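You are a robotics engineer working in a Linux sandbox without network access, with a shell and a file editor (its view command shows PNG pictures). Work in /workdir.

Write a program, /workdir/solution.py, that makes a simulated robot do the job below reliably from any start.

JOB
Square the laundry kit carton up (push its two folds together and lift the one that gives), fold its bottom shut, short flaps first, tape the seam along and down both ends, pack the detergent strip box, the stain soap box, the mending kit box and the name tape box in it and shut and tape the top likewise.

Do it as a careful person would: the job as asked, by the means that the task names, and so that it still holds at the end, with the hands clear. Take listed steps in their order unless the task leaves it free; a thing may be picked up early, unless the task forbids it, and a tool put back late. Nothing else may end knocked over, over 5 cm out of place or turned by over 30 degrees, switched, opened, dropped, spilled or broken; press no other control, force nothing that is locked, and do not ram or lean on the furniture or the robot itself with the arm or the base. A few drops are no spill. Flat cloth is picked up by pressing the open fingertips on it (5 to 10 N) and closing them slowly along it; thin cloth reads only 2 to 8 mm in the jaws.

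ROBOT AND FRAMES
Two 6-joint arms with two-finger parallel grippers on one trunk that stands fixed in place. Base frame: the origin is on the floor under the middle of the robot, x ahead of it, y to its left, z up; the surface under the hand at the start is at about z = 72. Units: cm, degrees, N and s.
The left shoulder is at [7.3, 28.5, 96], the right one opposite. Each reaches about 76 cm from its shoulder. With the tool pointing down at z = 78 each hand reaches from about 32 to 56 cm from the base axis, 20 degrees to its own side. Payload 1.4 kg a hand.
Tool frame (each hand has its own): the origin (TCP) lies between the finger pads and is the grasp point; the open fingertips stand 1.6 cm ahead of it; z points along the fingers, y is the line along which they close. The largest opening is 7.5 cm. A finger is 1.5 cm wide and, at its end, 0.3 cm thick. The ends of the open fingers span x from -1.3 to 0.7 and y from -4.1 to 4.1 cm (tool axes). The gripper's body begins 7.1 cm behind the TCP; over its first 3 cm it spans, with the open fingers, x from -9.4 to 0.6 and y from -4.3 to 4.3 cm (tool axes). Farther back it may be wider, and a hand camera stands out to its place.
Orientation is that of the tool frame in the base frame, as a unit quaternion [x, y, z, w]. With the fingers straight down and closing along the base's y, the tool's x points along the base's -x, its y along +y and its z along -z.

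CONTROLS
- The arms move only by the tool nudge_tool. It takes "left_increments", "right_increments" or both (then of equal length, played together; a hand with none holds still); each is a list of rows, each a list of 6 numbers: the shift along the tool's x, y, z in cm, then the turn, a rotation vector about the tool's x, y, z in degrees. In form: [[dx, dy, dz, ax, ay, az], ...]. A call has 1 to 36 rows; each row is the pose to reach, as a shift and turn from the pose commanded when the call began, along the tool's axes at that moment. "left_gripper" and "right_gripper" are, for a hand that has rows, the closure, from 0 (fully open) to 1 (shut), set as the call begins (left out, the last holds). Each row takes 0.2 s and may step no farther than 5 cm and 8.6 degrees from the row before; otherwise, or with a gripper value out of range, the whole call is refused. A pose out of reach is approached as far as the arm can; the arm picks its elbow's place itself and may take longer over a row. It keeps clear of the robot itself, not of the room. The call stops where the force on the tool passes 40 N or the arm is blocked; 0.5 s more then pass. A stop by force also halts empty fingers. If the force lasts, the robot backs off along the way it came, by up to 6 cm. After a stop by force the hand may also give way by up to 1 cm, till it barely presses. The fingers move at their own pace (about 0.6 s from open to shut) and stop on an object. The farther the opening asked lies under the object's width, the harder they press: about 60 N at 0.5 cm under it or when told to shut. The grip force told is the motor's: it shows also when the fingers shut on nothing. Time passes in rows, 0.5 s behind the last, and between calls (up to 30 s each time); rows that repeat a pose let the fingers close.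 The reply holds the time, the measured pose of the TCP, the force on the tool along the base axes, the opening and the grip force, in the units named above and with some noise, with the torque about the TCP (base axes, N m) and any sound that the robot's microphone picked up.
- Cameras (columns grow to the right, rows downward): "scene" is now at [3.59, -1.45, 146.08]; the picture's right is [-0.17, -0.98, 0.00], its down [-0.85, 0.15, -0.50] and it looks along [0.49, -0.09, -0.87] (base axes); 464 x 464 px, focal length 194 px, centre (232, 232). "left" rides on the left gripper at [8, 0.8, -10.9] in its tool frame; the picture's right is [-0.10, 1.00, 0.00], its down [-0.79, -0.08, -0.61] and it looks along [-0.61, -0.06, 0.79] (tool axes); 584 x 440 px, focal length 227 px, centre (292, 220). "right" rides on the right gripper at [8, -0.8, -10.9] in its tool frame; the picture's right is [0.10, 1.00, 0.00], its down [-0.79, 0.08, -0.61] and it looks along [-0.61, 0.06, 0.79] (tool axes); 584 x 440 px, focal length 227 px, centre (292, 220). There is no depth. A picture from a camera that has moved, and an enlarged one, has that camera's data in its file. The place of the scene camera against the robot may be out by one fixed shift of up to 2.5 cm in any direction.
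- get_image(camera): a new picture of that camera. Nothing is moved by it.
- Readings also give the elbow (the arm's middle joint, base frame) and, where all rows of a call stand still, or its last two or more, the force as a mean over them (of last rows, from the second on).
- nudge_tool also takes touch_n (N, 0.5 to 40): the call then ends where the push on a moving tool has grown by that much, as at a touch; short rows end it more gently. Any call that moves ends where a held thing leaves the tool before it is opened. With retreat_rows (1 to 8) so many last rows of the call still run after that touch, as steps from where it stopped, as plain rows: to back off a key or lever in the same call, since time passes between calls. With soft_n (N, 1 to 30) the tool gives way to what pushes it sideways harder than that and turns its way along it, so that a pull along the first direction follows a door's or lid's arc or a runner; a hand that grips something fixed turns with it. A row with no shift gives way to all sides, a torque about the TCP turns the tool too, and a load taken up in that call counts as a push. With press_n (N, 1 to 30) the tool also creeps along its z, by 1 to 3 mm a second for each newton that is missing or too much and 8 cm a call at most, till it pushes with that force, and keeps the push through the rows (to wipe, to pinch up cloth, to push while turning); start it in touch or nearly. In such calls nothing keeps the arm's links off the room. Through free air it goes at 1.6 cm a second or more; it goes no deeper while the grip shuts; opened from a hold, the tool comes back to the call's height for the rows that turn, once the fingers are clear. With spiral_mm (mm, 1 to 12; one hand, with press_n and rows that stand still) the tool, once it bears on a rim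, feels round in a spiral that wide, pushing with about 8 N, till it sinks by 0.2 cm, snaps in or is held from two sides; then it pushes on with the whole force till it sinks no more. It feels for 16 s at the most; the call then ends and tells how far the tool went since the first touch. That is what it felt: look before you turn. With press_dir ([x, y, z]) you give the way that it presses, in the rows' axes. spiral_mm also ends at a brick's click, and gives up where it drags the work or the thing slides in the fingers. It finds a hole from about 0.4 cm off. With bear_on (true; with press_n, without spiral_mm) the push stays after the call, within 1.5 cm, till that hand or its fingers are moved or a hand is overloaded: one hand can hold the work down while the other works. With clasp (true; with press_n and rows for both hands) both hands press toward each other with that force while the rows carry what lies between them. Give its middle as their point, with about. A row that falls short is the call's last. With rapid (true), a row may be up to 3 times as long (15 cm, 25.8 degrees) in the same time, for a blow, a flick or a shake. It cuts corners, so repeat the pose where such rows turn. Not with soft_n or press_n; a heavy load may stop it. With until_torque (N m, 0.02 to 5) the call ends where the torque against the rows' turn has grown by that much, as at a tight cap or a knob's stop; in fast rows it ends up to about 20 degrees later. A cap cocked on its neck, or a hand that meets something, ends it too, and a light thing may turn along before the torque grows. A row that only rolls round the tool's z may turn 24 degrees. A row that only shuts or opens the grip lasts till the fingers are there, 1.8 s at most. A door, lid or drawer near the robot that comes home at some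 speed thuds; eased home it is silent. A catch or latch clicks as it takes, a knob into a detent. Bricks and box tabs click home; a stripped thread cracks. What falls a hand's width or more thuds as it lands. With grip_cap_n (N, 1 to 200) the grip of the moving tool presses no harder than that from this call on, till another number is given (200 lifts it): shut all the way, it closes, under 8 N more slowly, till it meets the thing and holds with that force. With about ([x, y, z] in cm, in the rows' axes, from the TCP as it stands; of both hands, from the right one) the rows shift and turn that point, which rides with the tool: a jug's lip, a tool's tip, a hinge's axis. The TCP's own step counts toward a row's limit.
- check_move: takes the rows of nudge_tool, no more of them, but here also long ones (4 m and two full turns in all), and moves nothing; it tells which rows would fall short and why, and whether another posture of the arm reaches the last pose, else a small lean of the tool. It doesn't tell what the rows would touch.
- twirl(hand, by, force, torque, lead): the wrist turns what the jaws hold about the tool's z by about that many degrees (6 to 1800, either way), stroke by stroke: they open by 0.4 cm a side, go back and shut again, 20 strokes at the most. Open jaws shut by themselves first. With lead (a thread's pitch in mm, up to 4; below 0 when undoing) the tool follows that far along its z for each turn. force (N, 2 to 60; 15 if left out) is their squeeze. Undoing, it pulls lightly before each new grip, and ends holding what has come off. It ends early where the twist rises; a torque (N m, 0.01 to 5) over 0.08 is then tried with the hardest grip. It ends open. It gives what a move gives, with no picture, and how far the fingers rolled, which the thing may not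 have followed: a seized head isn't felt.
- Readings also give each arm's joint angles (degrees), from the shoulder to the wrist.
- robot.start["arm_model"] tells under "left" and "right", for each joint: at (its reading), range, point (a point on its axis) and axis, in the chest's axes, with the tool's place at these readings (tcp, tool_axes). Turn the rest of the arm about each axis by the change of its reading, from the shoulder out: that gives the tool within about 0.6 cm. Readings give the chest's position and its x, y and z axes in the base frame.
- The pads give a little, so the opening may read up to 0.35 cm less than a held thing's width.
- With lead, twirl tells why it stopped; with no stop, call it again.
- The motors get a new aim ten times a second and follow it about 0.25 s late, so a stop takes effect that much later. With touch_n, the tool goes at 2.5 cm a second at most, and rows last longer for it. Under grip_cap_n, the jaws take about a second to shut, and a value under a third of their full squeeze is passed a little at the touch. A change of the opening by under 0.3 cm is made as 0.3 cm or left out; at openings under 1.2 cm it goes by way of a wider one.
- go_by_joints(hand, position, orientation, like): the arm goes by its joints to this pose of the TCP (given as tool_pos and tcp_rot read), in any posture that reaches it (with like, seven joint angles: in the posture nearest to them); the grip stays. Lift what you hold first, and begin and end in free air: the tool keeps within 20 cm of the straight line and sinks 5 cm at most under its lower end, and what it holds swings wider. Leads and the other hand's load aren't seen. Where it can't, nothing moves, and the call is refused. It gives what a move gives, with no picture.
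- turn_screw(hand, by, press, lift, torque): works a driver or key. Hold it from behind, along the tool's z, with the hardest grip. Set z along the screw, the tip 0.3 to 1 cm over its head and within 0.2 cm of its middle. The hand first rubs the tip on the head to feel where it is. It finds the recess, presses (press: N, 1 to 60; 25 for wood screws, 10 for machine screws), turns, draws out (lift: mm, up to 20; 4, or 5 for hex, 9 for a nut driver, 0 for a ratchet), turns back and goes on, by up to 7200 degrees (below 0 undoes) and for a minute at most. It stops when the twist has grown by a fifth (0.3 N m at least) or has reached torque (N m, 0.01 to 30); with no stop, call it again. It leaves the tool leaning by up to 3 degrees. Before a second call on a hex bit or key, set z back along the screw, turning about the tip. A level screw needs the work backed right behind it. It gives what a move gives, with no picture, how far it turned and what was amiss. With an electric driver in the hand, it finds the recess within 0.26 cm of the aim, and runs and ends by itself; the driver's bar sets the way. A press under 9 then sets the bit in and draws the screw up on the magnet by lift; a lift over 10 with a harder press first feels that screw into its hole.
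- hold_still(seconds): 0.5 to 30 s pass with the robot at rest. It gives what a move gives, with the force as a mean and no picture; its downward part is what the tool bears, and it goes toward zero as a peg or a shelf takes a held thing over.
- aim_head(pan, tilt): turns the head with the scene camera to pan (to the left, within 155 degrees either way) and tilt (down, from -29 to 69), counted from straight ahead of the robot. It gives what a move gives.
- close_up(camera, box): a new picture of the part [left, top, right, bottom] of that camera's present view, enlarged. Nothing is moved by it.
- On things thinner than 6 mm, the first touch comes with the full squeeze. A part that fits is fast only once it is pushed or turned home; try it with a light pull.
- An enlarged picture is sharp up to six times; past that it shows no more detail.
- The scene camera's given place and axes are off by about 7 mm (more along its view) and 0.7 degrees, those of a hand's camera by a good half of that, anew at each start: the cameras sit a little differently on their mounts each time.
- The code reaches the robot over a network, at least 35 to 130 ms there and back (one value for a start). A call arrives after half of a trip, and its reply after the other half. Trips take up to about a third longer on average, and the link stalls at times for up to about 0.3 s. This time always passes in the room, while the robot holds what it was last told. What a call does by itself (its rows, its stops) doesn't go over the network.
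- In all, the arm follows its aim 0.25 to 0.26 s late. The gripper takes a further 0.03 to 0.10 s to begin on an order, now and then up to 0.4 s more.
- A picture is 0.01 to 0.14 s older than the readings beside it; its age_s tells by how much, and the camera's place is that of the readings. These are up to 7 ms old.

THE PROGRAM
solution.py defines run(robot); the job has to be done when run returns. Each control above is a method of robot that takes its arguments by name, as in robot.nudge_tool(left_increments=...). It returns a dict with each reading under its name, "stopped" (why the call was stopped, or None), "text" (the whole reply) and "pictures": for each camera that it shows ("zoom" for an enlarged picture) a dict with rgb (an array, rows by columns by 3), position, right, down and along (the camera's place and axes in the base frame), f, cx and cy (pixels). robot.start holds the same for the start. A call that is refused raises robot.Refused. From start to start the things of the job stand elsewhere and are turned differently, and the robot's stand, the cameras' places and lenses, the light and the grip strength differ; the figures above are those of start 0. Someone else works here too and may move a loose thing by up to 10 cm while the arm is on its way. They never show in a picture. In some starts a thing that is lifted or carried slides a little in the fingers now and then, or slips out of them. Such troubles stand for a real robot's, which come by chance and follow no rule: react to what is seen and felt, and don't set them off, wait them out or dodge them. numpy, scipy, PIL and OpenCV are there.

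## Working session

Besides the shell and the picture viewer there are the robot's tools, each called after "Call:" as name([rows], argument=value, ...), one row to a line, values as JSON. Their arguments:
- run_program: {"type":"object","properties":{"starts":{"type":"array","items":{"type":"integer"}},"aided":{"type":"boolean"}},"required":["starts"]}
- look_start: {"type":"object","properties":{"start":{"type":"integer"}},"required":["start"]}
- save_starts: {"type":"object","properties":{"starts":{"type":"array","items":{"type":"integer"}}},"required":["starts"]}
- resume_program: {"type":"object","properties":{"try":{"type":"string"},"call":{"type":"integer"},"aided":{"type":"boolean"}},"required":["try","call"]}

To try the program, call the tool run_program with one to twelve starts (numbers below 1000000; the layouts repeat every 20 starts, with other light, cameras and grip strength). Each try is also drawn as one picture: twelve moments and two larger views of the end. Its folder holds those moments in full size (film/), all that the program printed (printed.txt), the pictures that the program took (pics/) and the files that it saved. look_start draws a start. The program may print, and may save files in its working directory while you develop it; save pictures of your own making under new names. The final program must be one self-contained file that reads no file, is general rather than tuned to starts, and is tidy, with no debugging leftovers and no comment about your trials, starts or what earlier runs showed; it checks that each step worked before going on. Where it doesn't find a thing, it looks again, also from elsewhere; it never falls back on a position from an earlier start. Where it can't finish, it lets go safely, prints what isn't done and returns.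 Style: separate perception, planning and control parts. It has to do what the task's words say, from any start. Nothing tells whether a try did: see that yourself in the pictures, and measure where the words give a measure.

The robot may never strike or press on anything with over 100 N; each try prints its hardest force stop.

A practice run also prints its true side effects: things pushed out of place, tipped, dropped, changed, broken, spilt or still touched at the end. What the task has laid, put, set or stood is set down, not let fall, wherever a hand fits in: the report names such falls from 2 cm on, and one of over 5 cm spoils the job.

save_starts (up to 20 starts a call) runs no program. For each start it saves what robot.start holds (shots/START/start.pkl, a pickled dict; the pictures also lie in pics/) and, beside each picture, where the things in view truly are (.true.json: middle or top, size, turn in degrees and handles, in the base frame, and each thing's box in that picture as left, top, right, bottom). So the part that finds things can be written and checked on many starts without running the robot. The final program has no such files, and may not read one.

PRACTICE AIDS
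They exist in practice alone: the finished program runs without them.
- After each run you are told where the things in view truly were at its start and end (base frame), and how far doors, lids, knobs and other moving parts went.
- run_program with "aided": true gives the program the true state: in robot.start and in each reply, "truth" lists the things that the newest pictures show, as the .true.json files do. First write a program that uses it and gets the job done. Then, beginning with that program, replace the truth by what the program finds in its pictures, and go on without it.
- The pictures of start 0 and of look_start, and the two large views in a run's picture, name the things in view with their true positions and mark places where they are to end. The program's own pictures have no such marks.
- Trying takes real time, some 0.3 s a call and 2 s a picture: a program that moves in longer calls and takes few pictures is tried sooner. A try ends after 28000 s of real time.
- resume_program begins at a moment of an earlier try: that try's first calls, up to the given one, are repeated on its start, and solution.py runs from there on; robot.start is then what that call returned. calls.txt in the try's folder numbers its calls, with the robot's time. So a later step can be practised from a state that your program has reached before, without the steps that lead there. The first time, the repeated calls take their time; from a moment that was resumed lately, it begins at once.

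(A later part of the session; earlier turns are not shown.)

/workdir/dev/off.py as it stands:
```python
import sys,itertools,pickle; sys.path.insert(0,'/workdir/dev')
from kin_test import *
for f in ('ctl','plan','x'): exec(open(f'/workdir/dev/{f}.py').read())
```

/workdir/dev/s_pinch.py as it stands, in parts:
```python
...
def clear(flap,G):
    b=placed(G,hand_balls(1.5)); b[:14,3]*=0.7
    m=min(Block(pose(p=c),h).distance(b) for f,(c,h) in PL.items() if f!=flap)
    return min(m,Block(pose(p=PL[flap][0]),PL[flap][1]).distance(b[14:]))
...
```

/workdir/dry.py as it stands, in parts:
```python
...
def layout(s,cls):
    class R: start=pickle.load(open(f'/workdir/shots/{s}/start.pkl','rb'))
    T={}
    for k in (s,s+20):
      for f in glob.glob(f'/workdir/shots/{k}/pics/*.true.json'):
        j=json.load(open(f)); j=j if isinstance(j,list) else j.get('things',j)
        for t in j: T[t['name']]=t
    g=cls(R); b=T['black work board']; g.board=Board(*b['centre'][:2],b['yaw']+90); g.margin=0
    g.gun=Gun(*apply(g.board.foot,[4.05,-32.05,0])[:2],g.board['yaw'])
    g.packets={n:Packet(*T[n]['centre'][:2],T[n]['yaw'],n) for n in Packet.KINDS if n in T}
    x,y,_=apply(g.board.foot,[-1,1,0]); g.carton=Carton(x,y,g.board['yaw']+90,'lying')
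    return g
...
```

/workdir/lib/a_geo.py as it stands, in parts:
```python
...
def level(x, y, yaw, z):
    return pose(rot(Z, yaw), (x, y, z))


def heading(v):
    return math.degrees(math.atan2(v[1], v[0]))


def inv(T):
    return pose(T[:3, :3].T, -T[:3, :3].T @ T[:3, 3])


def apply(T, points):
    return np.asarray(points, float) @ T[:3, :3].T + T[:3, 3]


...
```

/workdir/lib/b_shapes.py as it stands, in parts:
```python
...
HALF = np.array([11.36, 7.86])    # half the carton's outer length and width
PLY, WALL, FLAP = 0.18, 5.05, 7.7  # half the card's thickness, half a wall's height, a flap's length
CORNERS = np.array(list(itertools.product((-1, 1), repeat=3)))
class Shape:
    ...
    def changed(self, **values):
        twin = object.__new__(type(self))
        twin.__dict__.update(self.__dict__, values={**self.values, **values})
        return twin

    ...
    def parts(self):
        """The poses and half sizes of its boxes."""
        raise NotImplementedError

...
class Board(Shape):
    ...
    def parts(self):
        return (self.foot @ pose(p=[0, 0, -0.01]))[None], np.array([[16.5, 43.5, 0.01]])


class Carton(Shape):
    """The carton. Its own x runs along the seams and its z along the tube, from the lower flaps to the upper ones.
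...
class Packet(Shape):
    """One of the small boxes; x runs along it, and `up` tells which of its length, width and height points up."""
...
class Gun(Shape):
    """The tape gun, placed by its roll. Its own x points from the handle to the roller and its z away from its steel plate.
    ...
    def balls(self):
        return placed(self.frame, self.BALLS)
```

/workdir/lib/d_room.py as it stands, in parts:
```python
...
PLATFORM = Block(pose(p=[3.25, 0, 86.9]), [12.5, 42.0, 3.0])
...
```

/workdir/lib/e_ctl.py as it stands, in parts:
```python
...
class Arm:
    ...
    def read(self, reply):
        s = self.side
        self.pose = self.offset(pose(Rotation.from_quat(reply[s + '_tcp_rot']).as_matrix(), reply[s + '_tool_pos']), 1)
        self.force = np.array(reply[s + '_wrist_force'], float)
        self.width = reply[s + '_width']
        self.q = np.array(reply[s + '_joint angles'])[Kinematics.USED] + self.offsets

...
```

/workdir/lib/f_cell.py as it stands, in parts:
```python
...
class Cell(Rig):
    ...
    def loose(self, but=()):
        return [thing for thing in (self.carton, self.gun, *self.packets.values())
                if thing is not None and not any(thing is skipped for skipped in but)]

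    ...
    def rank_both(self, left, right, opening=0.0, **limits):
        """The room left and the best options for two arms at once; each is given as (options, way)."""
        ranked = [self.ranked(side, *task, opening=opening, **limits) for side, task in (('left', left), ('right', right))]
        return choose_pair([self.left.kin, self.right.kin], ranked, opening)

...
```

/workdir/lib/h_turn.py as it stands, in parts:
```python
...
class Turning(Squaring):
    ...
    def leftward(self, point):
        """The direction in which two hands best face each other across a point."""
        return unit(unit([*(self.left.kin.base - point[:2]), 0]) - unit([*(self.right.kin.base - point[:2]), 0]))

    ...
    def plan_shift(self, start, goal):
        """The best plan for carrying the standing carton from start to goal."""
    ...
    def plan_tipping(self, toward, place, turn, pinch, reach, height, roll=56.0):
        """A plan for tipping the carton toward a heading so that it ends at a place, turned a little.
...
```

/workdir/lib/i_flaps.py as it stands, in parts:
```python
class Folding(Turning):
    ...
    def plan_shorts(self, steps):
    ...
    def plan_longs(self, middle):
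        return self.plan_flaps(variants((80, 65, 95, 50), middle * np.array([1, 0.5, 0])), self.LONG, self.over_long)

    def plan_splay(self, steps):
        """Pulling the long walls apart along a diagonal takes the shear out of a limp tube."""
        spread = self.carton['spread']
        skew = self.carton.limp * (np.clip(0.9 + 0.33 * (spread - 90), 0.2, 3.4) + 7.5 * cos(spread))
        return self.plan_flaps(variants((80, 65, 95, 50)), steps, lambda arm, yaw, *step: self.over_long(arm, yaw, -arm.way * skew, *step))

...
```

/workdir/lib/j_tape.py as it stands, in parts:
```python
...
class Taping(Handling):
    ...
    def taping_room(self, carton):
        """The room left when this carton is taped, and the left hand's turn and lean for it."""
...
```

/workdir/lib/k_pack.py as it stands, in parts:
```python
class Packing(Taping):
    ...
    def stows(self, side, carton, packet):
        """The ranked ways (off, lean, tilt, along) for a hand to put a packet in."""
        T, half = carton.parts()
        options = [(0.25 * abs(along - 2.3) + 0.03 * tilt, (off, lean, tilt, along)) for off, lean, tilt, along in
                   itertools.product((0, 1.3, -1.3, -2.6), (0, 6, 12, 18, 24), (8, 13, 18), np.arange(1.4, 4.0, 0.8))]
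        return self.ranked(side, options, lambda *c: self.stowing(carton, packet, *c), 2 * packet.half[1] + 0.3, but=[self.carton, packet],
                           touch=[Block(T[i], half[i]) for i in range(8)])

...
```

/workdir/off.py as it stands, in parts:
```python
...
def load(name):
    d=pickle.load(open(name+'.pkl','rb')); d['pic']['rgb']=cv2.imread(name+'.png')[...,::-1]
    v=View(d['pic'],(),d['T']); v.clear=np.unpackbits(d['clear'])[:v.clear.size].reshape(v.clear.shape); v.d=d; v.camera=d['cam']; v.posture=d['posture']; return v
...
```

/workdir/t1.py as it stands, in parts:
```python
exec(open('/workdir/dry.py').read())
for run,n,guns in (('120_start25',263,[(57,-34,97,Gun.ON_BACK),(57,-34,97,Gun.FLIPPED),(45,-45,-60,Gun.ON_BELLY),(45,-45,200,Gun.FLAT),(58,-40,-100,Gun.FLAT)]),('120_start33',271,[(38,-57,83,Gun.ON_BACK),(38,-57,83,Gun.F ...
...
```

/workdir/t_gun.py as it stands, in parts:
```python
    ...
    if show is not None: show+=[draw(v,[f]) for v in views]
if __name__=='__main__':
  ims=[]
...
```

```bash
cd /workdir; cat lib/h_turn.py
```

```text
class Pinch:
    """One of two fingertips that carry the carton between them.

    `stages` lists the carton's motion so far and the hand's turn (a rotation vector), which it follows in part.
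    The wall rises `height` above the fingertip, and the hand comes and goes `clear` cm out from it."""

    def __init__(self, arm, point, normal, stages, height, clear):
        self.arm, self.point, self.normal, self.stages, self.height, self.clear = arm, point, normal, stages, height, clear
        self.toward = heading(-stages[len(stages) // 2][0][:3, :3] @ normal)
        self.azimuth = heading(point - [*arm.kin.base, 0])

    def pose(self, yaw, lean, veer, share, stage=0, out=0.0, up=0.0, force=0.0):
        motion, turn = self.stages[stage]
        normal = motion[:3, :3] @ self.normal
        R = spun(share * turn * Z) @ spun(turn * (1, 1, 0)) @ leant(self.azimuth + yaw, lean, self.toward + veer)
        T = tip_at(R, apply(motion, self.point) + normal * (bulge(R, -normal, self.height) + out) + up * Z)
        return self.arm.kin.straining(T, -force * normal) if force else T

    def task(self, leans, veers, shares):
        options, last = [], len(self.stages) - 1
        for cost, choice in variants((0, 30, -30, 60, -60, 90, -90), leans, veers, shares):
            off = [apply(self.pose(*choice, k), TIP) - apply(self.stages[k][0], self.point) for k in (0, last)]
            options.append((0.5 * cost + 2.5 * max(0.0, np.linalg.norm(off, axis=1).max() - 0.9), choice))
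        return options, lambda *c: [self.pose(*c, 0, self.clear, 5), *(self.pose(*c, k, 0, 0, 7) for k in range(0, last + 1, 2)),
                                    self.pose(*c, last, self.clear, 5)]


HANGING = 35.0  # the tube's tilt when it hangs from a hinge of its roof


class Turning(Squaring):
    """Moving the carton about, standing it up and turning it over."""

    def clearance(self, carton):
        """How far a carton would be from the other things, the platform and from overhanging the board."""
        T, half = carton.bounds()
        grid = np.array(list(itertools.product(np.linspace(-1, 1, 7), np.linspace(-1, 1, 7), (-0.95, -0.3, 0.4, 1))))
        balls = np.column_stack([apply(T, grid * half), np.zeros(len(grid))])
        over = np.abs(apply(inv(self.board.foot), balls[:, :3])[:, 0]).max() - 16.5
        return min(4.0 - over, *(obstacle.distance(balls) for obstacle in [PLATFORM, *self.obstacles([self.carton])]))

    def work_place(self):
        """Where the carton is worked on: within reach of both arms, with room to spin it."""
        def merit(place):
            spinning = min(self.clearance(Carton(*place, yaw, 'stilts')) for yaw in range(0, 180, 30))
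            return min(spinning, 3.0) - 0.12 * np.linalg.norm((place - WORK_PLACE) * (2, 1))

        return max((apply(self.board.foot, [x, y, 0])[:2] for x in np.linspace(-3, 3, 5) for y in np.linspace(-10, 10, 9)), key=merit)

    def leftward(self, point):
        """The direction in which two hands best face each other across a point."""
        return unit(unit([*(self.left.kin.base - point[:2]), 0]) - unit([*(self.right.kin.base - point[:2]), 0]))

    def plan_carry(self, points, stages, height, *options):
        """The room left, and both hands' pinches with their choices, for taking two opposite points through stages."""
        normal = unit(points[0] - points[1])
        way = 1 if (stages[len(stages) // 2][0][:3, :3] @ normal) @ self.leftward(points.mean(0)) > 0 else -1
        flare = max(0.0, *(-self.carton[name] for name in Carton.UPPER))
        pinches = [Pinch(arm, point, sign * normal, stages, height, 3 + 0.7 * FLAP * sin(flare))
                   for arm, point, sign in zip(self.arms.values(), points[::way], (way, -way))]
        left, *choices = self.rank_both(*(pinch.task(*options) for pinch in pinches), but=[self.carton])
        return left, pinches, choices

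    def carry(self, pinches, choices, squeeze):
        """Close two fingertips on the carton, take it through their stages and let go."""
        def poses(*where):
            return [pinch.pose(*choice, *where) for pinch, choice in zip(pinches, choices)]

        last, clear = len(pinches[0].stages) - 1, pinches[0].clear
        self.go_both(*poses(0, clear, 5), 0.0)
        self.confirm(self.carton)
        self.move(*poses(0, clear - 0.5), speed=10)
        self.servo(*poses(0, 0.8), tries=1, speed=6)
        asked = squeeze
        for attempt in range(4):
            self.move(*poses(0, 0, 0, asked), speed=4, hold=3)
            felt = np.mean([pinch.arm.force @ pinch.normal for pinch in pinches])
            print('  pinch', round(asked, 1), round(felt, 1), round(np.linalg.norm(self.left.tip - self.right.tip), 1))
            if felt > 0.8 * squeeze or attempt == 3 or self.carton.limp:
                break
            asked += min(squeeze - felt + 1, 0.55 * squeeze)
        ways = zip(*(poses(k, 0, 0, asked) for k in range(1, last + 1)))
        if self.move(*map(list, ways), speed=6, spin=22, hold=2):
            away = unit(self.left.tip - self.right.tip)
            self.move(*([shifted(arm.pose, 3 * arm.way * away + up * Z) for up in (0, 5)] for arm in self.arms.values()), speed=8)
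        else:
            self.move(*poses(last, clear - 1.5), speed=4)
            self.move(*poses(last, clear, 5), speed=12)

    def plan_shift(self, start, goal):
        """The best plan for carrying the standing carton from start to goal."""
        turn, plans = goal['yaw'] - start['yaw'], []
        stages = [(level(*(start.foot[:2, 3] * (1 - s) + goal.foot[:2, 3] * s), start['yaw'] + turn * s, BOARD_Z + up) @ inv(start.foot),
                   Z * turn * (s - 0.5)) for s, up in zip((0, 0.02, 0.25, 0.5, 0.75, 0.98, 1), (0, 0.7, 0.7, 0.7, 0.7, 0.7, 0))]
        rise = start.bounds()[1][2] * 2 - start.rim
        skew = start.limp * (np.clip(0.6 - 0.025 * turn, 0, 1.5) - 7.5 * cos(start['spread']))  # this diagonal keeps the walls square
        for axis in (0, 1):
            normal = start.foot[:3, axis]
            if abs(stages[3][0][:3, :3] @ normal @ self.leftward(goal.foot[:3, 3])) > 0.45:
                points = start.foot[:3, 3] + (start.rim - 3) * Z + np.outer((1, -1), normal * HALF[axis] + skew * start.foot[:3, 1 - axis])
                plans.append(self.plan_carry(points, stages, 3 + rise, (38, 28, 50), (0, 30, -30), (0.6, 0.9, 0.3)))
        return max(plans, key=lambda plan: plan[0], default=(-99, None, None))

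    def shift_to(self, x, y, yaw, within=(2.5, 9.0)):
        """Carry the standing carton to a place, stage by stage; True if it had to be moved.

        `yaw` less the present one is the whole turn."""
        for tries in range(7):
            start = self.carton
            turn = yaw - start['yaw']
            if math.dist((x, y), (start['x'], start['y'])) < within[0] and abs(turn) < within[1]:
                return tries > 0
            whole = 1 / math.ceil(max(abs(turn), 1) / 100)
            for share in (whole, 0.7 * whole, 0.45 * whole):
                step = start.changed(x=x, y=y, yaw=start['yaw'] + share * turn, spread=90)
                left, pinches, choices = self.plan_shift(start, step)
                if left > 0:
                    break
            else:
                raise Failed('the hands cannot shift the carton')
            self.carry(pinches, choices, 5.0 if self.packets else 9.0)
            self.find_carton(step, 5, 20)
        raise Upset('the carton does not get to its place')

    def plan_tipping(self, toward, place, turn, pinch, reach, height, roll=56.0):
        """A plan for tipping the carton toward a heading so that it ends at a place, turned a little.

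        It tips about the foot edge `reach` ahead of its middle; `pinch` is how far ahead of that middle and how high
        the short walls are held, and `height` how high its middle stands."""
        start = level(self.carton['x'], self.carton['y'], toward, BOARD_Z)
        edge, middle, stages = np.array([reach, 0, 0]), np.array([0, 0, height]), []
        down = level(*place, toward + turn, BOARD_Z) @ pose(p=[-height, 0, 0])
        landing = apply(down, rot(Y, roll) @ (middle - edge))
        for angle, s, up in ((0, 0, 0), (0.15 * roll, 0.1, 0.6), (0.4 * roll, 0.3, 1), (0.7 * roll, 0.6, 1), (roll, 1, 1),
                             (roll, 1, -0.2), (0.7 * roll + 27, 1, -0.3), (0.35 * roll + 58, 1, -0.3), (90, 1, -0.1)):
            R = rot(Z, toward + turn * s) @ rot(Y, angle)
            foot = down[:3, 3] if s == 1 else apply(start, middle) * (1 - s) + landing * s - R @ (middle - edge)
            motion = pose(R, [*foot[:2], BOARD_Z + up]) @ pose(p=-edge) @ inv(start)
            stages.append((motion, R[:, 1] * (min(angle, roll) - roll / 2) + Z * turn * (s - 0.5)))
        points = apply(start, [[pinch[0], side * HALF[0], pinch[1]] for side in (1, -1)])
        return self.plan_carry(points, stages, 12, (55, 45, 65, 35), (0, 20, -20, 40, -40), (0.6,))

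    def turn_over(self, place):
        """Tip the carton from its stilts onto a long wall, and on to its shut end."""
        lower, upper = dict.fromkeys(Carton.LOWER, 90), dict.fromkeys(Carton.UPPER, 90)
        for _ in range(4):
            if self.carton.stance == 'upright':
                return
            if self.carton.stance == 'stilts':
                self.shift_to(*place, self.carton['yaw'] + wrapped(heading(self.leftward(place)) - self.carton['yaw'], 180), (5, 15))
                ways, tipping = (self.carton['yaw'] - 90, self.carton['yaw'] + 90), ((-5, 14), HALF[1], WALL + FLAP)
            else:
                ways, tipping = (self.carton['yaw'] - 90,), ((-3.3, 8), WALL + PLY, HALF[1])
            turn = np.clip(wrapped(heading(self.leftward(place)) - self.carton['yaw'], 180), -20, 20)
            plans = {toward: self.plan_tipping(toward, place, turn, *tipping) for toward in ways}
            toward = max(plans, key=lambda toward: plans[toward][0])
            print('  tip', {round(k): round(v[0], 1) for k, v in plans.items()})
            if plans[toward][0] < -0.5:
                raise Failed('the hands cannot tip the carton')
            self.carry(*plans[toward][1:], 9.0)
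            yaw = toward + turn + 90
            stances = [Carton(*place, yaw, 'lying', **upper), Carton(*place, yaw, 'upright', **lower), Carton(*place, yaw, 'stilts', **upper)]
            self.find_carton(stances.pop(self.carton.stance == 'lying'), 9, 20, stances)
        if self.carton.stance != 'upright':
            raise Upset('the carton has not turned over')

    def raising(self, place, toward):
        """The poses of the lying tube's middle as it is lifted by its near end, swung round and pivoted upright."""
        lying, reach = self.carton, WALL + FLAP

        def tilted(edge, yaw, tilt, up=0.0):
            return level(*edge, yaw, BOARD_Z + up) @ pose(rot(Y, tilt)) @ pose(p=[-reach, 0, HALF[1]])

        yaw, edge = lying['yaw'] - 90, place - HALF[1] * rot(Z, toward)[:2, 0]
        start = tilted(lying.foot[:2, 3] + reach * rot(Z, yaw)[:2, 0], yaw, 0)
        hanging, stages = tilted(edge, toward, HANGING, 1.5), [start]
        for s, tilt, up in ((0, 16, 0), (0, HANGING, 1.5), (0.33, HANGING, 1.5), (0.67, HANGING, 1.5)):
            T = tilted((0, 0), yaw + wrapped(toward - yaw) * s, tilt, up)
            T[:2, 3] = start[:2, 3] * (1 - s) + hanging[:2, 3] * s
            stages.append(T)
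        return stages + [hanging] + [tilted(edge, toward, tilt) for tilt in np.linspace(HANGING, 90, 7)]

    def stand_up(self, place):
        """Take the lying tube by the roof's near flap, let it hang, and pivot it upright on its far end."""
        lying, plans = self.carton, []
        stages = {toward: self.raising(place, toward) for toward in (-80, -72, -90, 70, 80)}
        hull = np.array(list(itertools.product(np.linspace(-1, 1, 9), np.linspace(-1, 1, 5), (-1, 1)))) * [WALL + FLAP, *HALF]
        hulls = {toward: np.column_stack([np.vstack([apply(T, hull) for T in way]), np.zeros(len(way) * len(hull))])
                 for toward, way in stages.items()}
        free = {toward: min(obstacle.distance(balls) for obstacle in [PLATFORM, *self.obstacles([lying])]) for toward, balls in hulls.items()}

        def way(along, veer, roll, bend, toward):
            z, y = rot(Z, veer) @ X, Z * roll
            grip = pose(np.column_stack([np.cross(y, z), y, z]), [-WALL - FLAP + 2.4, along, HALF[1] - PLY])
            start, bends = stages[toward][0], [bend, bend - 6] + [24] * 5 + [22, 20, 17, 14, 11, 8]
            bent = start @ shifted(turned(grip, Y, bend, grip[:3, 3]), 0.8 * Z)
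            held = [T @ turned(grip, Y, angle, [-WALL, 0, HALF[1]]) for T, angle in zip(stages[toward], bends)]
            return [shifted(bent, -3.2 * start[:3, 0] + 3.5 * Z), shifted(bent, -2.3 * start[:3, 0]), bent, *held, shifted(held[-1], 4 * Z)]

        for side, arm in self.arms.items():
            options = variants(np.array([3, 0, 5.5, -3]) * arm.way, np.array([35, 50, 20, 62, 0]) * -arm.way, (1, -1), (30, 37, 44), stages)
            options = [(0.5 * cost + 0.03 * choice[3] + max(0.0, 2 - free[choice[4]]), choice) for cost, choice in options]
            plans.append((*self.ranked(side, options, way, 5.0, but=[lying])[0][:3], side))
        _, left, choice, side = max(plans, key=lambda plan: plan[0])
        print('  stand', side, round(left, 1), np.array(choice), round(free[choice[4]], 1))
        if left < -1.5:
            raise Failed('no hand can stand the carton up')
        arm, poses = self.arms[side], way(*choice)
        self.make_way(self.other(side).side, np.vstack([*arm.kin.balls(arm.kin.solve(np.array(poses)), OPEN), hulls[choice[4]][::3]]))
        self.go(side, poses[0], 5.0)
        self.confirm(lying)
        self.reach(**{side: poses[1:3]}, speed=8)
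        self.move(**{side: poses[3]}, speed=3, grip={side: 0.0}, hold=2)
        self.move(**{side: poses[4:9]}, speed=8, spin=25, hold=3)
        self.move(**{side: shifted(poses[9], -2.5 * Z)}, speed=1.5, touch_n=4)
        low = np.clip(arm.aim[2, 3] - poses[9][2, 3], -2.5, 1.0) - 0.15
        self.move(**{side: [shifted(T, low * Z * k) for T, k in zip(poses[10:-1], (1, 1, 0.9, 0.7, 0.4, 0))]}, speed=5)
        self.move(**{side: shifted(arm.aim, -2 * Z)}, speed=2, touch_n=4)
        self.move(**{side: arm.aim}, grip={side: 4.0}, hold=3)
        self.move(**{side: shifted(arm.aim, 7 * Z)}, speed=10)
        self.find_carton(Carton(*place, choice[4] - 90, 'stilts'), 9, 20, [lying, lying.changed(x=place[0], y=place[1], yaw=choice[4] + 90)])
        if self.carton.stance == 'lying':
            raise Upset('the carton has fallen back')
```

```bash
cd /workdir; cat > t2.py <<'E'
exec(open('/workdir/dry.py').read())
for s in (0,9,10,16,1,5):
    T={}
    for k in (s,s+20):
      for f in glob.glob(f'/workdir/shots/{k}/pics/*.true.json'):
        j=json.load(open(f)); j=j if isinstance(j,list) else j.get('things',j)
        for t in j: T[t['name']]=t
    b=T['black work board']; B=level(*b['centre'][:2],b['yaw']+90,0); print(s,'board',b['centre'][:2],b['yaw']+90)
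    print('  ',*[f"{n.replace('laundry kit carton','c')[:14]} {np.round(t['centre'][:2]).astype(int)} b{apply(inv(B),t['centre'])[:2].round(1)} {t['yaw']-b['yaw']-90:.0f};" for n,t in T.items() if 'flap' not in n and 'wall' not in n and 'inside' not in n and 'board' not in n])
E
python3 t2.py; ls runs | grep -E "start(0|9|10|20|29|30|16|36)$"
```

```text
0 board [29.0, -27.9] -47.0
   detergent stri [ 51 -18] b[ 7.8 22.8] 0; stain soap box [59 -6] b[ 4.5 36.8] 149; mending kit bo [44 -6] b[-5.5 25.5] 100; name tape box [51  6] b[-10.   39.6] 108; carton leaflet [ 56 -48] b[33.1  5.4] -95; red tape gun [  5 -51] b[  0.4 -33. ] 0; c [ 34 -21] b[-1.   8.5] -90;
9 board [30.5, -28.2] -45.0
   detergent stri [ 61 -19] b[15.4 28.1] 38; stain soap box [56  2] b[-3.9 39.4] -30; mending kit bo [41 -4] b[-10.   24.5] 176; name tape box [45  4] b[-12.5  33. ] -93; carton leaflet [ 51 -55] b[33.7 -4.8] -99; red tape gun [  8 -52] b[  0.4 -33. ] 0;
10 board [30.9, -27.0] -44.0
   detergent stri [ 59 -16] b[12.9 27.1] 66; stain soap box [67 -7] b[12.4 39.7] 192; mending kit bo [49 -1] b[-5.  31.1] -87; name tape box [45  6] b[-12.5  33.1] -93; carton leaflet [ 62 -47] b[36.2  7.6] -89; red tape gun [  8 -51] b[  0.3 -33. ] 0;
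16 board [36.7, -17.0] 2.0
   c [39 -6] b[ 2.3 11.2] -75; detergent stri [51 13] b[14.9 29.6] -181; stain soap box [45 23] b[ 9.3 39.8] 126; mending kit bo [30 25] b[-4.8 42.2] 113; name tape box [30 13] b[-5.8 30.1] -93;
1 board [30.4, -15.9] -2.0
   c [30 -7] b[-1.   8.6] -90; detergent stri [42 12] b[10.1 28.4] -153; stain soap box [27 26] b[-5.2 41.3] -88; mending kit bo [30 15] b[-1.7 30.6] -101; name tape box [20 25] b[-12.   40.1] 102; carton leaflet [ 65 -18] b[34.8 -0.8] -84;
5 board [40.6, -18.8] 2.0
   c [ 39 -10] b[-1.   8.5] -90; detergent stri [53 10] b[13.7 28.5] -55; stain soap box [39 24] b[-0.2 42.9] 47; mending kit bo [34 12] b[-5.  31.1] -87; name tape box [27 14] b[-12.5  33.1] -93; carton leaflet [ 71 -13] b[30.8  4.9] -90;
065_start29
067_start29
067_start36
```

View /workdir/start0/pics/000_scene.png

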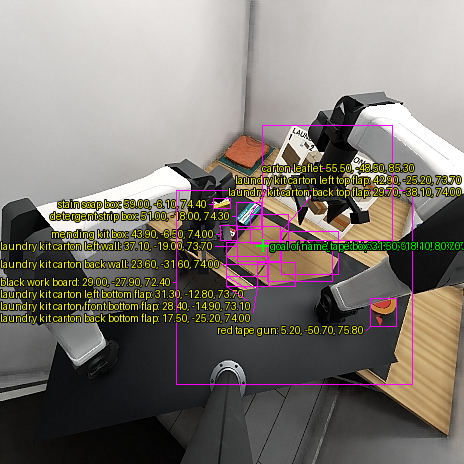

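```bash
cd /workdir; cat > top.py <<'E'
def topview(g,extra=(),size=560,marks=()):
    im=np.full((size,size,3),255,np.uint8); k=size/125
    P=lambda p:(int((45-p[1])*k),int((95-p[0])*k))
    def poly(pts,c,t=1): cv2.polylines(im,[np.array([P(p) for p in pts])],True,c,t,cv2.LINE_AA)
    def box(T,h,c,t=1):
        pts=apply(T,CORNERS*h)[:,:2].astype(np.float32); poly(cv2.convexHull(pts)[:,0],c,t)
    for x in range(-20,100,10): cv2.line(im,P((x,45)),P((x,-80)),(235,235,235)); cv2.putText(im,str(x),(0,P((x,0))[1]),0,.35,(0,0,0))
    for y in range(-80,50,10): cv2.line(im,P((95,y)),P((-30,y)),(235,235,235)); cv2.putText(im,str(y),(P((0,y))[0],size-3),0,.35,(0,0,0))
    box(g.board.foot,[17,44,0],(0,0,0)); box(PLATFORM.T,PLATFORM.half,(120,120,120),2)
    poly(apply(g.board.foot,[[19.5,34,0],[19.5,-34,0]]),(0,160,0))
    for a in g.arms.values():
        for r in (30,46.5,57.5): cv2.circle(im,P(a.kin.base),int(r*k),(255,200,200) if a.side=='left' else (200,200,255),1,cv2.LINE_AA)
        cv2.circle(im,P(a.kin.base),int(6*k),(0,0,0),1)
    for t,c in [(t,(30,90,160)) for t in g.loose()]+[(t,(200,0,200)) for t in extra]:
        if isinstance(t,Gun):
            for b in t.balls(): cv2.circle(im,P(b),int(b[3]*k),c,1,cv2.LINE_AA)
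        else:
            for T,h in zip(*t.parts()): box(T,h,c)
    for m in marks: cv2.circle(im,P(m),3,(0,0,255),-1)
    return im
def rotated(s,cls=None):
    g=layout(s,cls or Job)
    if s in (0,9,10): g.gun=Gun(*apply(g.board.foot,[4.05,-32.05,0])[:2],g.board['yaw'])
    g.carton=g.carton.changed(spread=2)
    if s==16: x,y,_=apply(g.board.foot,[4.2,4,0]); g.carton=Carton(x,y,g.board['yaw']+105,'lying',spread=2)
    return g
E
cat > t2.py <<'E'
exec(open('/workdir/dry.py').read()); exec(open('/workdir/top.py').read())
ims=[topview(rotated(s)) for s in (0,9,10,16)]
cv2.imwrite('v/m.png',np.vstack([np.hstack(ims[:2]),np.hstack(ims[2:])]))
E
python3 t2.py
```

```text
(no output)
```

View /workdir/v/m.png

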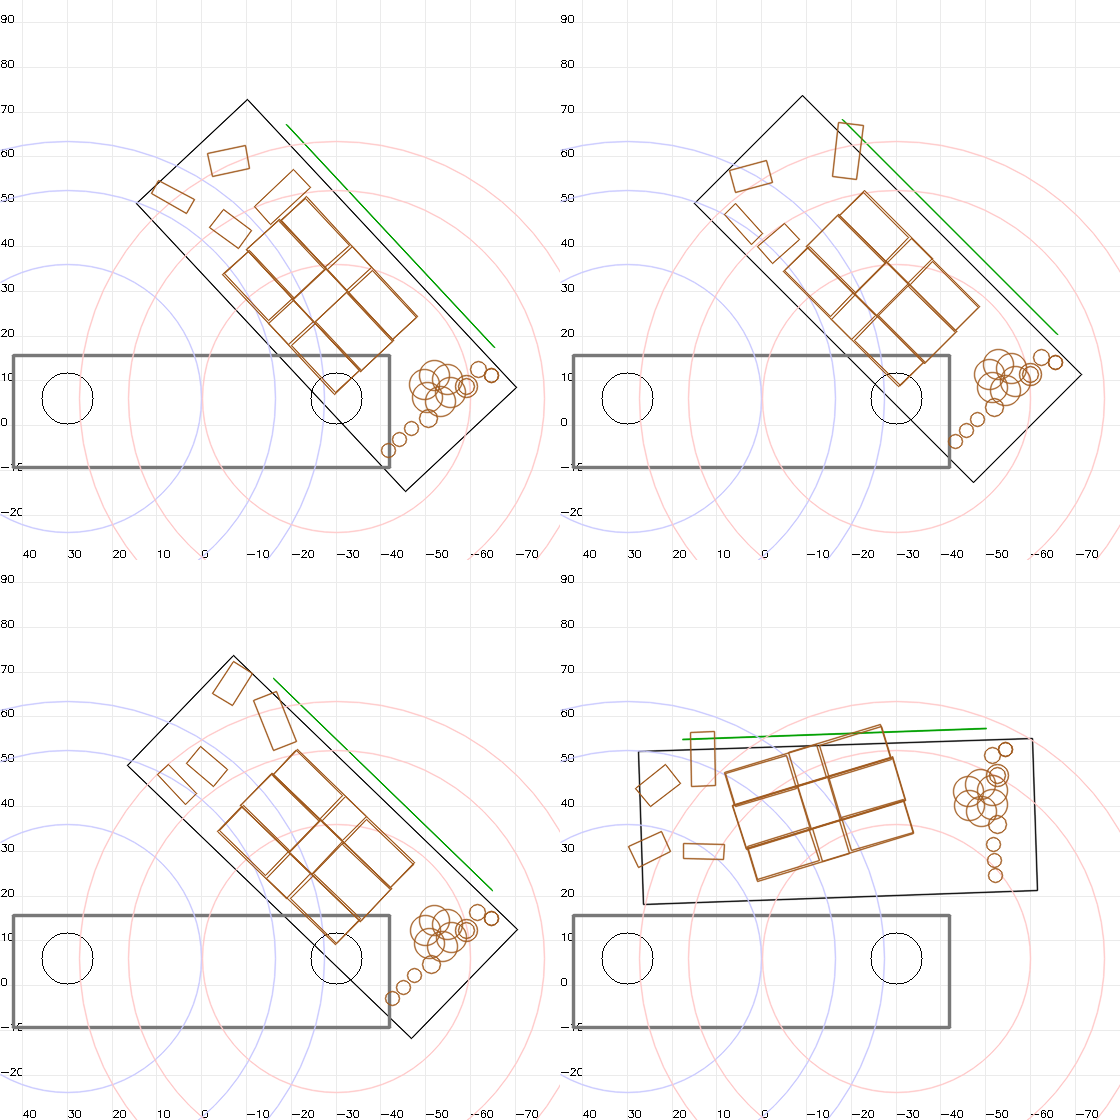

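```bash
cd /workdir; cat lib/i_flaps.py
```

```text
class Folding(Turning):
    """Folding the upper flaps of the standing carton shut, each hand from its own side of the seam."""
    # A fingertip's ways: how far out from the middle and how high over the rim, the tool's lean and the push in N.
    FLARE = ((8.3, 10.0, 36), (8.6, 5.8, 36), (12.0, 5.6, 35), (14.2, 4.8, 33), (15.5, 3.7, 31), (12.5, 6.0, 34), (12.0, 11.0, 36))
    SPLAY = ((7.3, 5.7, 42), (9.0, 5.2, 42), (10.2, 4.6, 42), (6.5, 6.0, 42), (6.5, 11.0, 42))
    SHORT = ((11.2, 5.7, 35), (9.7, 5.2, 33), (8.2, 4.3, 31), (7.0, 2.9, 28), (6.3, 1.2, 26),
             (6.6, -2.0, 22, -1), (7.3, -3.4, 18, -2), (8.3, -4.1, 15, -3), (9.0, -4.5, 13, -4), (9.5, -4.7, 12, -5))
    LONG = ((13.2, 11.0, 34), (12.5, 6.3, 28), (8.8, 6.0, 26), (7.4, 5.5, 28), (6.0, 4.9, 32), (4.6, 4.2, 38), (3.4, 2.8, 44), (2.9, 0.6, 46))

    def seam(self, carton=None):
        """A frame in the middle of the carton's rim, x along the seam and away from the robot."""
        carton = carton or self.carton
        return level(carton['x'], carton['y'], wrapped(carton['yaw'] + 20, 180) - 20, BOARD_Z + carton.rim)

    def plan_flaps(self, options, steps, at, touch=(), sides=('left', 'right')):
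        """For each hand, what gives its poses for some steps; `at(arm, *choice, *step)` is a hand's pose."""
        arms = [self.arms[side] for side in sides]
        tasks = [(options, lambda *c, arm=arm: [at(arm, *c, *step[:3]) for step in steps]) for arm in arms]
        if len(arms) == 2:
            choices = self.plan_both(*tasks, but=[self.carton], touch=touch)
        else:
            choices = [self.plan(*sides, *tasks[0], -2.0, but=[self.carton], avoid=[Cluster(self.other(*sides).balls())])]
        return [lambda *steps, arm=arm, c=c: [at(arm, *c, *step) for step in steps] for arm, c in zip(arms, choices)]

    def plan_shorts(self, steps):
        S, (T, half) = self.seam(), self.carton.changed(**{'long+': -12, 'long-': -12}).parts()
        squaring = np.clip(0.17 * (90 - self.carton['spread']), -2.5, 2.5)

        def at(arm, yaw, tilt, out, height, lean, push=0.0, down=0.0):
            R, (out, height) = rot(Y, tilt * arm.way) @ tool_down(-arm.way * yaw, lean), (np.resize(v, 2)[int(arm.way < 0)] for v in (out, height))
            tip = [-arm.way * out, arm.way * np.interp(height, (-3.5, 1, 4.5, 5.7), (2.8, 0, squaring, squaring - 0.8)), height - 0.4]
            return arm.kin.straining(S @ tip_at(R, tip), push * arm.way * S[:3, 0] - down * Z)

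        return self.plan_flaps(variants((85, 72, 98, 60), (0, 7, -7, 14)), steps, at, [Block(T[i], half[i]) for i in (5, 7)])

    def over_long(self, arm, yaw, along, out, height, lean, push=0.0, down=0.0):
        S = self.seam()
        T = S @ tip_at(tool_down(-arm.way * yaw, lean), [along, arm.way * out, height])
        return arm.kin.straining(T, -push * arm.way * S[:3, 1] - down * Z)

    def plan_longs(self, middle):
        return self.plan_flaps(variants((80, 65, 95, 50), middle * np.array([1, 0.5, 0])), self.LONG, self.over_long)

    def plan_splay(self, steps):
        """Pulling the long walls apart along a diagonal takes the shear out of a limp tube."""
        spread = self.carton['spread']
        skew = self.carton.limp * (np.clip(0.9 + 0.33 * (spread - 90), 0.2, 3.4) + 7.5 * cos(spread))
        return self.plan_flaps(variants((80, 65, 95, 50)), steps, lambda arm, yaw, *step: self.over_long(arm, yaw, -arm.way * skew, *step))

    def approach(self, left, right, steps):
        """Bring both fingertips over the carton and down to where they begin their push."""
        self.go_both(*left(steps[0]), *right(steps[0]), 0.0)
        self.confirm(self.carton)
        self.move(*left(steps[1]), *right(steps[1]), speed=8)

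    def flare(self, plan, steps, seconds):
        """Bend two opposite flaps outward."""
        left, right = plan(steps)
        self.approach(left, right, steps)
        self.march(left(*steps[2:5]), right(*steps[2:5]))
        self.wait(seconds)
        self.move(left(*steps[5:]), right(*steps[5:]), speed=8)

    def flare_longs(self):
        """Take the long flaps out of the short ones' way."""
        leaning = np.clip(max(self.carton['long+'], self.carton['long-']), 0, 40)
        out, height = min(4.4, HALF[1] - FLAP * sin(leaning) - 1.2), FLAP * cos(leaning) - 1.7
        self.flare(self.plan_splay, ((out, 10.5, 42), (out, height, 42)) + self.SPLAY, 3)
        self.carton = self.carton.changed(**{'long+': -12, 'long-': -12})

    def open_wide(self):
        """Flare all four flaps, to let a hand in between them."""
        self.flare_longs()
        self.flare(self.plan_shorts, self.FLARE, 5)
        self.find_flaps(-28, -12)

    def give_way(self):
        """Take both fingertips off flaps that do not fold."""
        away = unit((self.left.tip - self.right.tip) * (1, 1, 0))
        self.move(*([shifted(arm.pose, arm.way * out * away + up * Z) for out, up in ((0.5, 0), (3, 1.5), (3, 9))] for arm in self.arms.values()), speed=8)
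        return False

    def ends(self):
        """The short flaps by the hand that folds them."""
        return dict(zip(self.arms, ('short-', 'short+')[::1 if self.seam()[:3, 0] @ self.carton.foot[:3, 0] > 0 else -1]))

    def fold_shorts(self, packed):
        """Fold the short flaps far past the level, so that they stay there; False if they jam.

        In the packed carton the far one goes only as far as the goods."""
        flared = np.radians([max(0.0, -self.carton[name]) for name in self.ends().values()])
        out = 13.5 + FLAP * np.sin(flared)
        start = (out + 0.4, 10.0, 36), (out, FLAP * np.cos(flared) - 1.85, 36)
        left, right = self.plan_shorts(start + self.SHORT)
        self.approach(left, right, start)
        self.servo(*left(start[1]), *right(start[1]), tries=1)
        if not self.march(left(*self.SHORT[:5]), right(*self.SHORT[:5])):
            return self.give_way()
        if packed:
            self.move(right=right(*self.SHORT[5:7]), speed=2, touch_n=4)
        if not self.move(left(*self.SHORT[5:]), None if packed else right(*self.SHORT[5:]), speed=3, hold=2, touch_n=24):
            self.wait(20)
        leaving = (7.4, -3.0, 19), (7.0, 0, 25), (7.0, 4, 30), (7.0, 11, 40)
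        ways = [way(leaving[int(arm.tip[2] - self.seam()[2, 3] > -2.7)], *leaving[1:]) for arm, way in ((self.left, left), (self.right, right))]
        self.move(*ways, speed=7)
        return True

    def fold_over(self, side, ways):
        """Fold the long flaps in turn, one hand pressing its short flap and the carton down till a long flap lies over it."""
        arm, first = self.arms[side], self.other(side)
        S, (T, half) = self.seam(), self.carton.parts()
        folding = first.kin.balls(first.kin.solve(np.array(ways[first.side](*self.LONG))))

        def over(yaw, lean, out, height):
            return S @ tip_at(tool_down(-arm.way * yaw, lean), [-arm.way * out, 3.0 * arm.way, height])

        hold = self.plan(side, variants((85, 72, 98, 60), (32, 26, 38), (7.3, 6.3)), lambda *c: [over(*c, height) for height in (11, -1)], -2.0,
                         but=[self.carton], touch=[Block(T[i], half[i]) for i in (5, 7)], avoid=[Cluster(folding.reshape(-1, 4))])
        self.go_both(**{side: over(*hold, 11), first.side: ways[first.side](self.LONG[0])[0]}, opening=0.0)
        self.confirm(self.carton)
        self.move(**{side: over(*hold, 3)}, speed=8)
        self.servo(**{side: over(*hold, -0.5)}, tries=1, speed=4)
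        self.move(**{side: shifted(arm.aim, -3.2 * Z)}, speed=2, touch_n=5)
        self.move(**{side: arm.kin.straining(arm.aim, -9 * Z)}, speed=2)
        self.move(**{first.side: ways[first.side](self.LONG[1])}, speed=8)
        folded = self.march(**{first.side: ways[first.side](*self.LONG[2:7])})
        if folded:
            self.move(**{first.side: ways[first.side](self.LONG[7], (2.9, 0.5, 46, 0, 6))}, speed=3)
        self.move(**{side: [over(*hold, 4), over(*hold, 11)] + ways[side](*self.LONG[:2]) * folded}, speed=8)
        return folded and self.march(**{side: ways[side](*self.LONG[2:7])})

    def fold_longs(self, holder):
        """Fold the long flaps and press their creases; False if they are held up by the short ones."""
        left, right = self.plan_longs(-2.0 * self.arms[holder].way if holder else 0.0)
        if holder:
            folded = self.fold_over(holder, dict(left=left, right=right))
        else:
            self.approach(left, right, self.LONG)
            folded = self.march(left(*self.LONG[2:7]), right(*self.LONG[2:7]))
        if not folded:
            return self.give_way()
        self.move(left(self.LONG[7]), right(self.LONG[7]), speed=4)
        self.move(left((2.9, 0.4, 46, 0, 10)), right((2.9, 0.4, 46, 0, 10)), speed=2)
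        self.wait(20)
        leaving = (3.3, 2.6, 44), (5, 6, 44), (9, 12, 40)
        self.move(left(*leaving), right(*leaving), speed=8)
        return True

    def find_flaps(self, short, long, span=4.0, turn=10.0):
        """Find the carton, whose upper flaps are expected at about these angles, and the angles that they have."""
        expected = self.carton.changed(spread=90, **dict(zip(Carton.UPPER, (short, long) * 2)))
        views = self.watch(expected)
        carton = search(expected, views, span, turn, 1.0)[0]
        for _ in range(2):
            for part, name in ((5, 'long+'), (7, 'long-')):
                carton = scan(carton, name, np.arange(-45, 92, 5), views, part, self.board)
            for part, name in ((4, 'short+'), (6, 'short-')) if min(carton['long+'], carton['long-']) < 35 else ():
                carton, shut = scan(carton, name, np.arange(105, -75, -5), views, part, self.board), carton.changed(**{name: 90})
                if carton[name] > 80 or (short > 80 and quality(shut, views, 0.35, parts=[part]) > 0.8):
                    carton = shut
            free = [name for name in Carton.UPPER if name[0] == 'l' or carton[name] < 70] + ['spread'] * int(carton.stance == 'stilts' and long < 20)
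            carton, rating = fitted(carton, views, 1.5, 5, self.loose([self.carton]), **dict.fromkeys(free, 6))
        self.carton = carton
        if rating < 0.5:
            self.find_carton(carton, **dict.fromkeys(free, 6))

    def fold_shut(self, packed):
        """Fold the short flaps and then the long ones."""
        place = self.work_place()
        if packed:
            self.find_flaps(-28, -15)
        for attempt in range(5):
            off = wrapped(self.carton['yaw'] + 19, 180)
            if self.shift_to(*place, self.carton['yaw'] - off + np.clip(off, -8, 6), (5 + 2 * packed, 12)) and (packed or attempt):
                self.find_flaps(self.carton['short+'], self.carton['long+'])
            for again in range(3):
                if self.carton['spread'] > 94 or max(self.carton['long+'], self.carton['long-']) > -4 or (attempt and not again):
                    self.flare_longs()
                    self.find_flaps(self.carton['short+'], -18)
            self.find_flaps(90 if self.fold_shorts(packed) else 0, -12)
            raised = [side for side, name in self.ends().items() if self.carton[name] <= 80] or ['right'] * packed
            if len(raised) < 2 and min(self.carton['short+'], self.carton['short-']) > 50:
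                self.find_flaps(90, 52 if self.fold_longs(*raised or [None]) else 0)
                if min(self.carton['long+'], self.carton['long-']) > 35:
                    return
        raise Failed('the flaps do not fold shut')
```

```bash
cd /workdir; cat > t_place.py <<'E'
exec(open('/workdir/dry.py').read()); exec(open('/workdir/top.py').read())
import sys
from multiprocessing import Pool
def rooms(a):
    s,bx,by,fy=a
    g=rotated(s); g.packets={}; g.gun=None; rec=[]
    def plan_both(l,r,least=-.5,**k):
        left,*c=g.rank_both(l,r,**k); rec.append(left); return c
    g.plan_both=plan_both
    x,y,_=apply(g.board.foot,[bx,by,0]); o={}
    def best(f):
        rec.clear(); f(); return rec[-1]
    for stance in ('stilts','upright'):
        g.carton=Carton(x,y,fy,stance); out=np.array([13.5,13.5])+(stance=='upright')*3.6
        start=((out+.4,10,36),(out,5.8,36))
        o[stance[0]+'short']=best(lambda:g.plan_shorts(start+g.SHORT)); o[stance[0]+'long']=best(lambda:g.plan_longs(0))
        o[stance[0]+'splay']=best(lambda:g.plan_splay(((4.4,10.5,42),(4.4,6,42))+g.SPLAY))
        g.carton=g.carton.changed(**dict.fromkeys(Carton.UPPER,90))
        t={yaw:g.taping_room(g.carton.changed(yaw=yaw))[0] for yaw in (-10,-26,-42,-58,-74,-90)}; k=max(t,key=t.get); o[stance[0]+f'tape{k}']=t[k]
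        o[stance[0]+'spin']=min(g.plan_shift(g.carton.changed(yaw=k-d),g.carton.changed(yaw=k-d-90))[0] for d in (0,90))
    h=heading(g.leftward(np.array([x,y]))); g.carton=Carton(x,y,h,'stilts',**dict.fromkeys(Carton.UPPER,90))
    t={d:g.plan_tipping(h+d,(x,y),0,(-5,14),HALF[1],WALL+FLAP)[0] for d in (90,-90)}; o['tip']=max(t.values())
    g.carton=Carton(x,y,0,'upright',**dict(zip(Carton.UPPER,(-28,-15)*2)))
    for side,yaws in (('left',(-60,-50,-40,-28)),('right',(0,15,30,45))):
        t={yaw:min(g.stows(side,g.carton.changed(yaw=yaw),Packet(0,0,0,n))[0][1] for n in list(Packet.KINDS)[:2]) for yaw in yaws}; k=max(t,key=t.get); o[f'{side[0]}pack{k}']=t[k]
    return f'{s} b({bx},{by}) ({x:.0f},{y:.0f}) {fy}: '+' '.join(f'{k}={v:.1f}' for k,v in o.items())
if __name__=='__main__':
    with Pool(4) as p:
        for r in p.map(rooms,eval(sys.argv[1])): print(r)
E
nproc; time python3 t_place.py "[(5,-3,9,-19)]+[(9,bx,by,-19) for bx,by in ((0,4),(-4,4),(0,10),(-4,10),(-4,16),(0,16),(-4,22))]"
```

```text
2
5 b(-3,9) (37,-10) -19: sshort=1.4 slong=3.2 ssplay=4.0 stape-26=2.0 sspin=2.5 ushort=1.4 ulong=3.6 usplay=4.0 utape-58=2.1 uspin=0.9 tip=2.1 lpack-50=1.5 rpack30=2.3
9 b(0,4) (33,-25) -19: sshort=0.5 slong=-99.0 ssplay=1.0 stape-74=2.3 sspin=-99.0 ushort=0.2 ulong=1.2 usplay=3.8 utape-90=1.1 uspin=-99.0 tip=-0.4 lpack-60=-99.0 rpack30=2.3
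9 b(-4,4) (30,-23) -19: sshort=1.4 slong=1.6 ssplay=4.0 stape-58=2.6 sspin=1.5 ushort=-1.4 ulong=3.0 usplay=4.0 utape-58=1.6 uspin=-2.0 tip=-1.1 lpack-60=0.2 rpack45=2.3
9 b(0,10) (38,-21) -19: sshort=1.4 slong=-99.0 ssplay=2.4 stape-74=2.3 sspin=-99.0 ushort=1.4 ulong=2.3 usplay=4.0 utape-90=1.4 uspin=-99.0 tip=1.8 lpack-60=-99.0 rpack45=2.3
9 b(-4,10) (35,-18) -19: sshort=1.4 slong=2.1 ssplay=4.0 stape-58=3.8 sspin=3.6 ushort=1.4 ulong=3.6 usplay=4.0 utape-74=2.0 uspin=-99.0 tip=1.4 lpack-40=0.2 rpack45=2.3
9 b(-4,16) (39,-14) -19: sshort=1.4 slong=2.5 ssplay=4.0 stape-58=3.8 sspin=3.4 ushort=1.4 ulong=3.6 usplay=4.0 utape-74=2.6 uspin=-99.0 tip=2.0 lpack-28=0.3 rpack45=2.3
9 b(0,16) (42,-17) -19: sshort=1.4 slong=-99.0 ssplay=2.7 stape-74=2.3 sspin=-99.0 ushort=1.4 ulong=2.3 usplay=4.0 utape-90=1.6 uspin=-99.0 tip=2.2 lpack-50=-1.2 rpack45=2.3
9 b(-4,22) (43,-10) -19: sshort=1.4 slong=1.5 ssplay=4.0 stape-58=3.8 sspin=1.5 ushort=1.4 ulong=3.6 usplay=4.0 utape-74=3.0 uspin=-99.0 tip=3.2 lpack-28=0.3 rpack45=2.3
real	0m21.035s
user	0m40.350s
sys	0m0.193s
```

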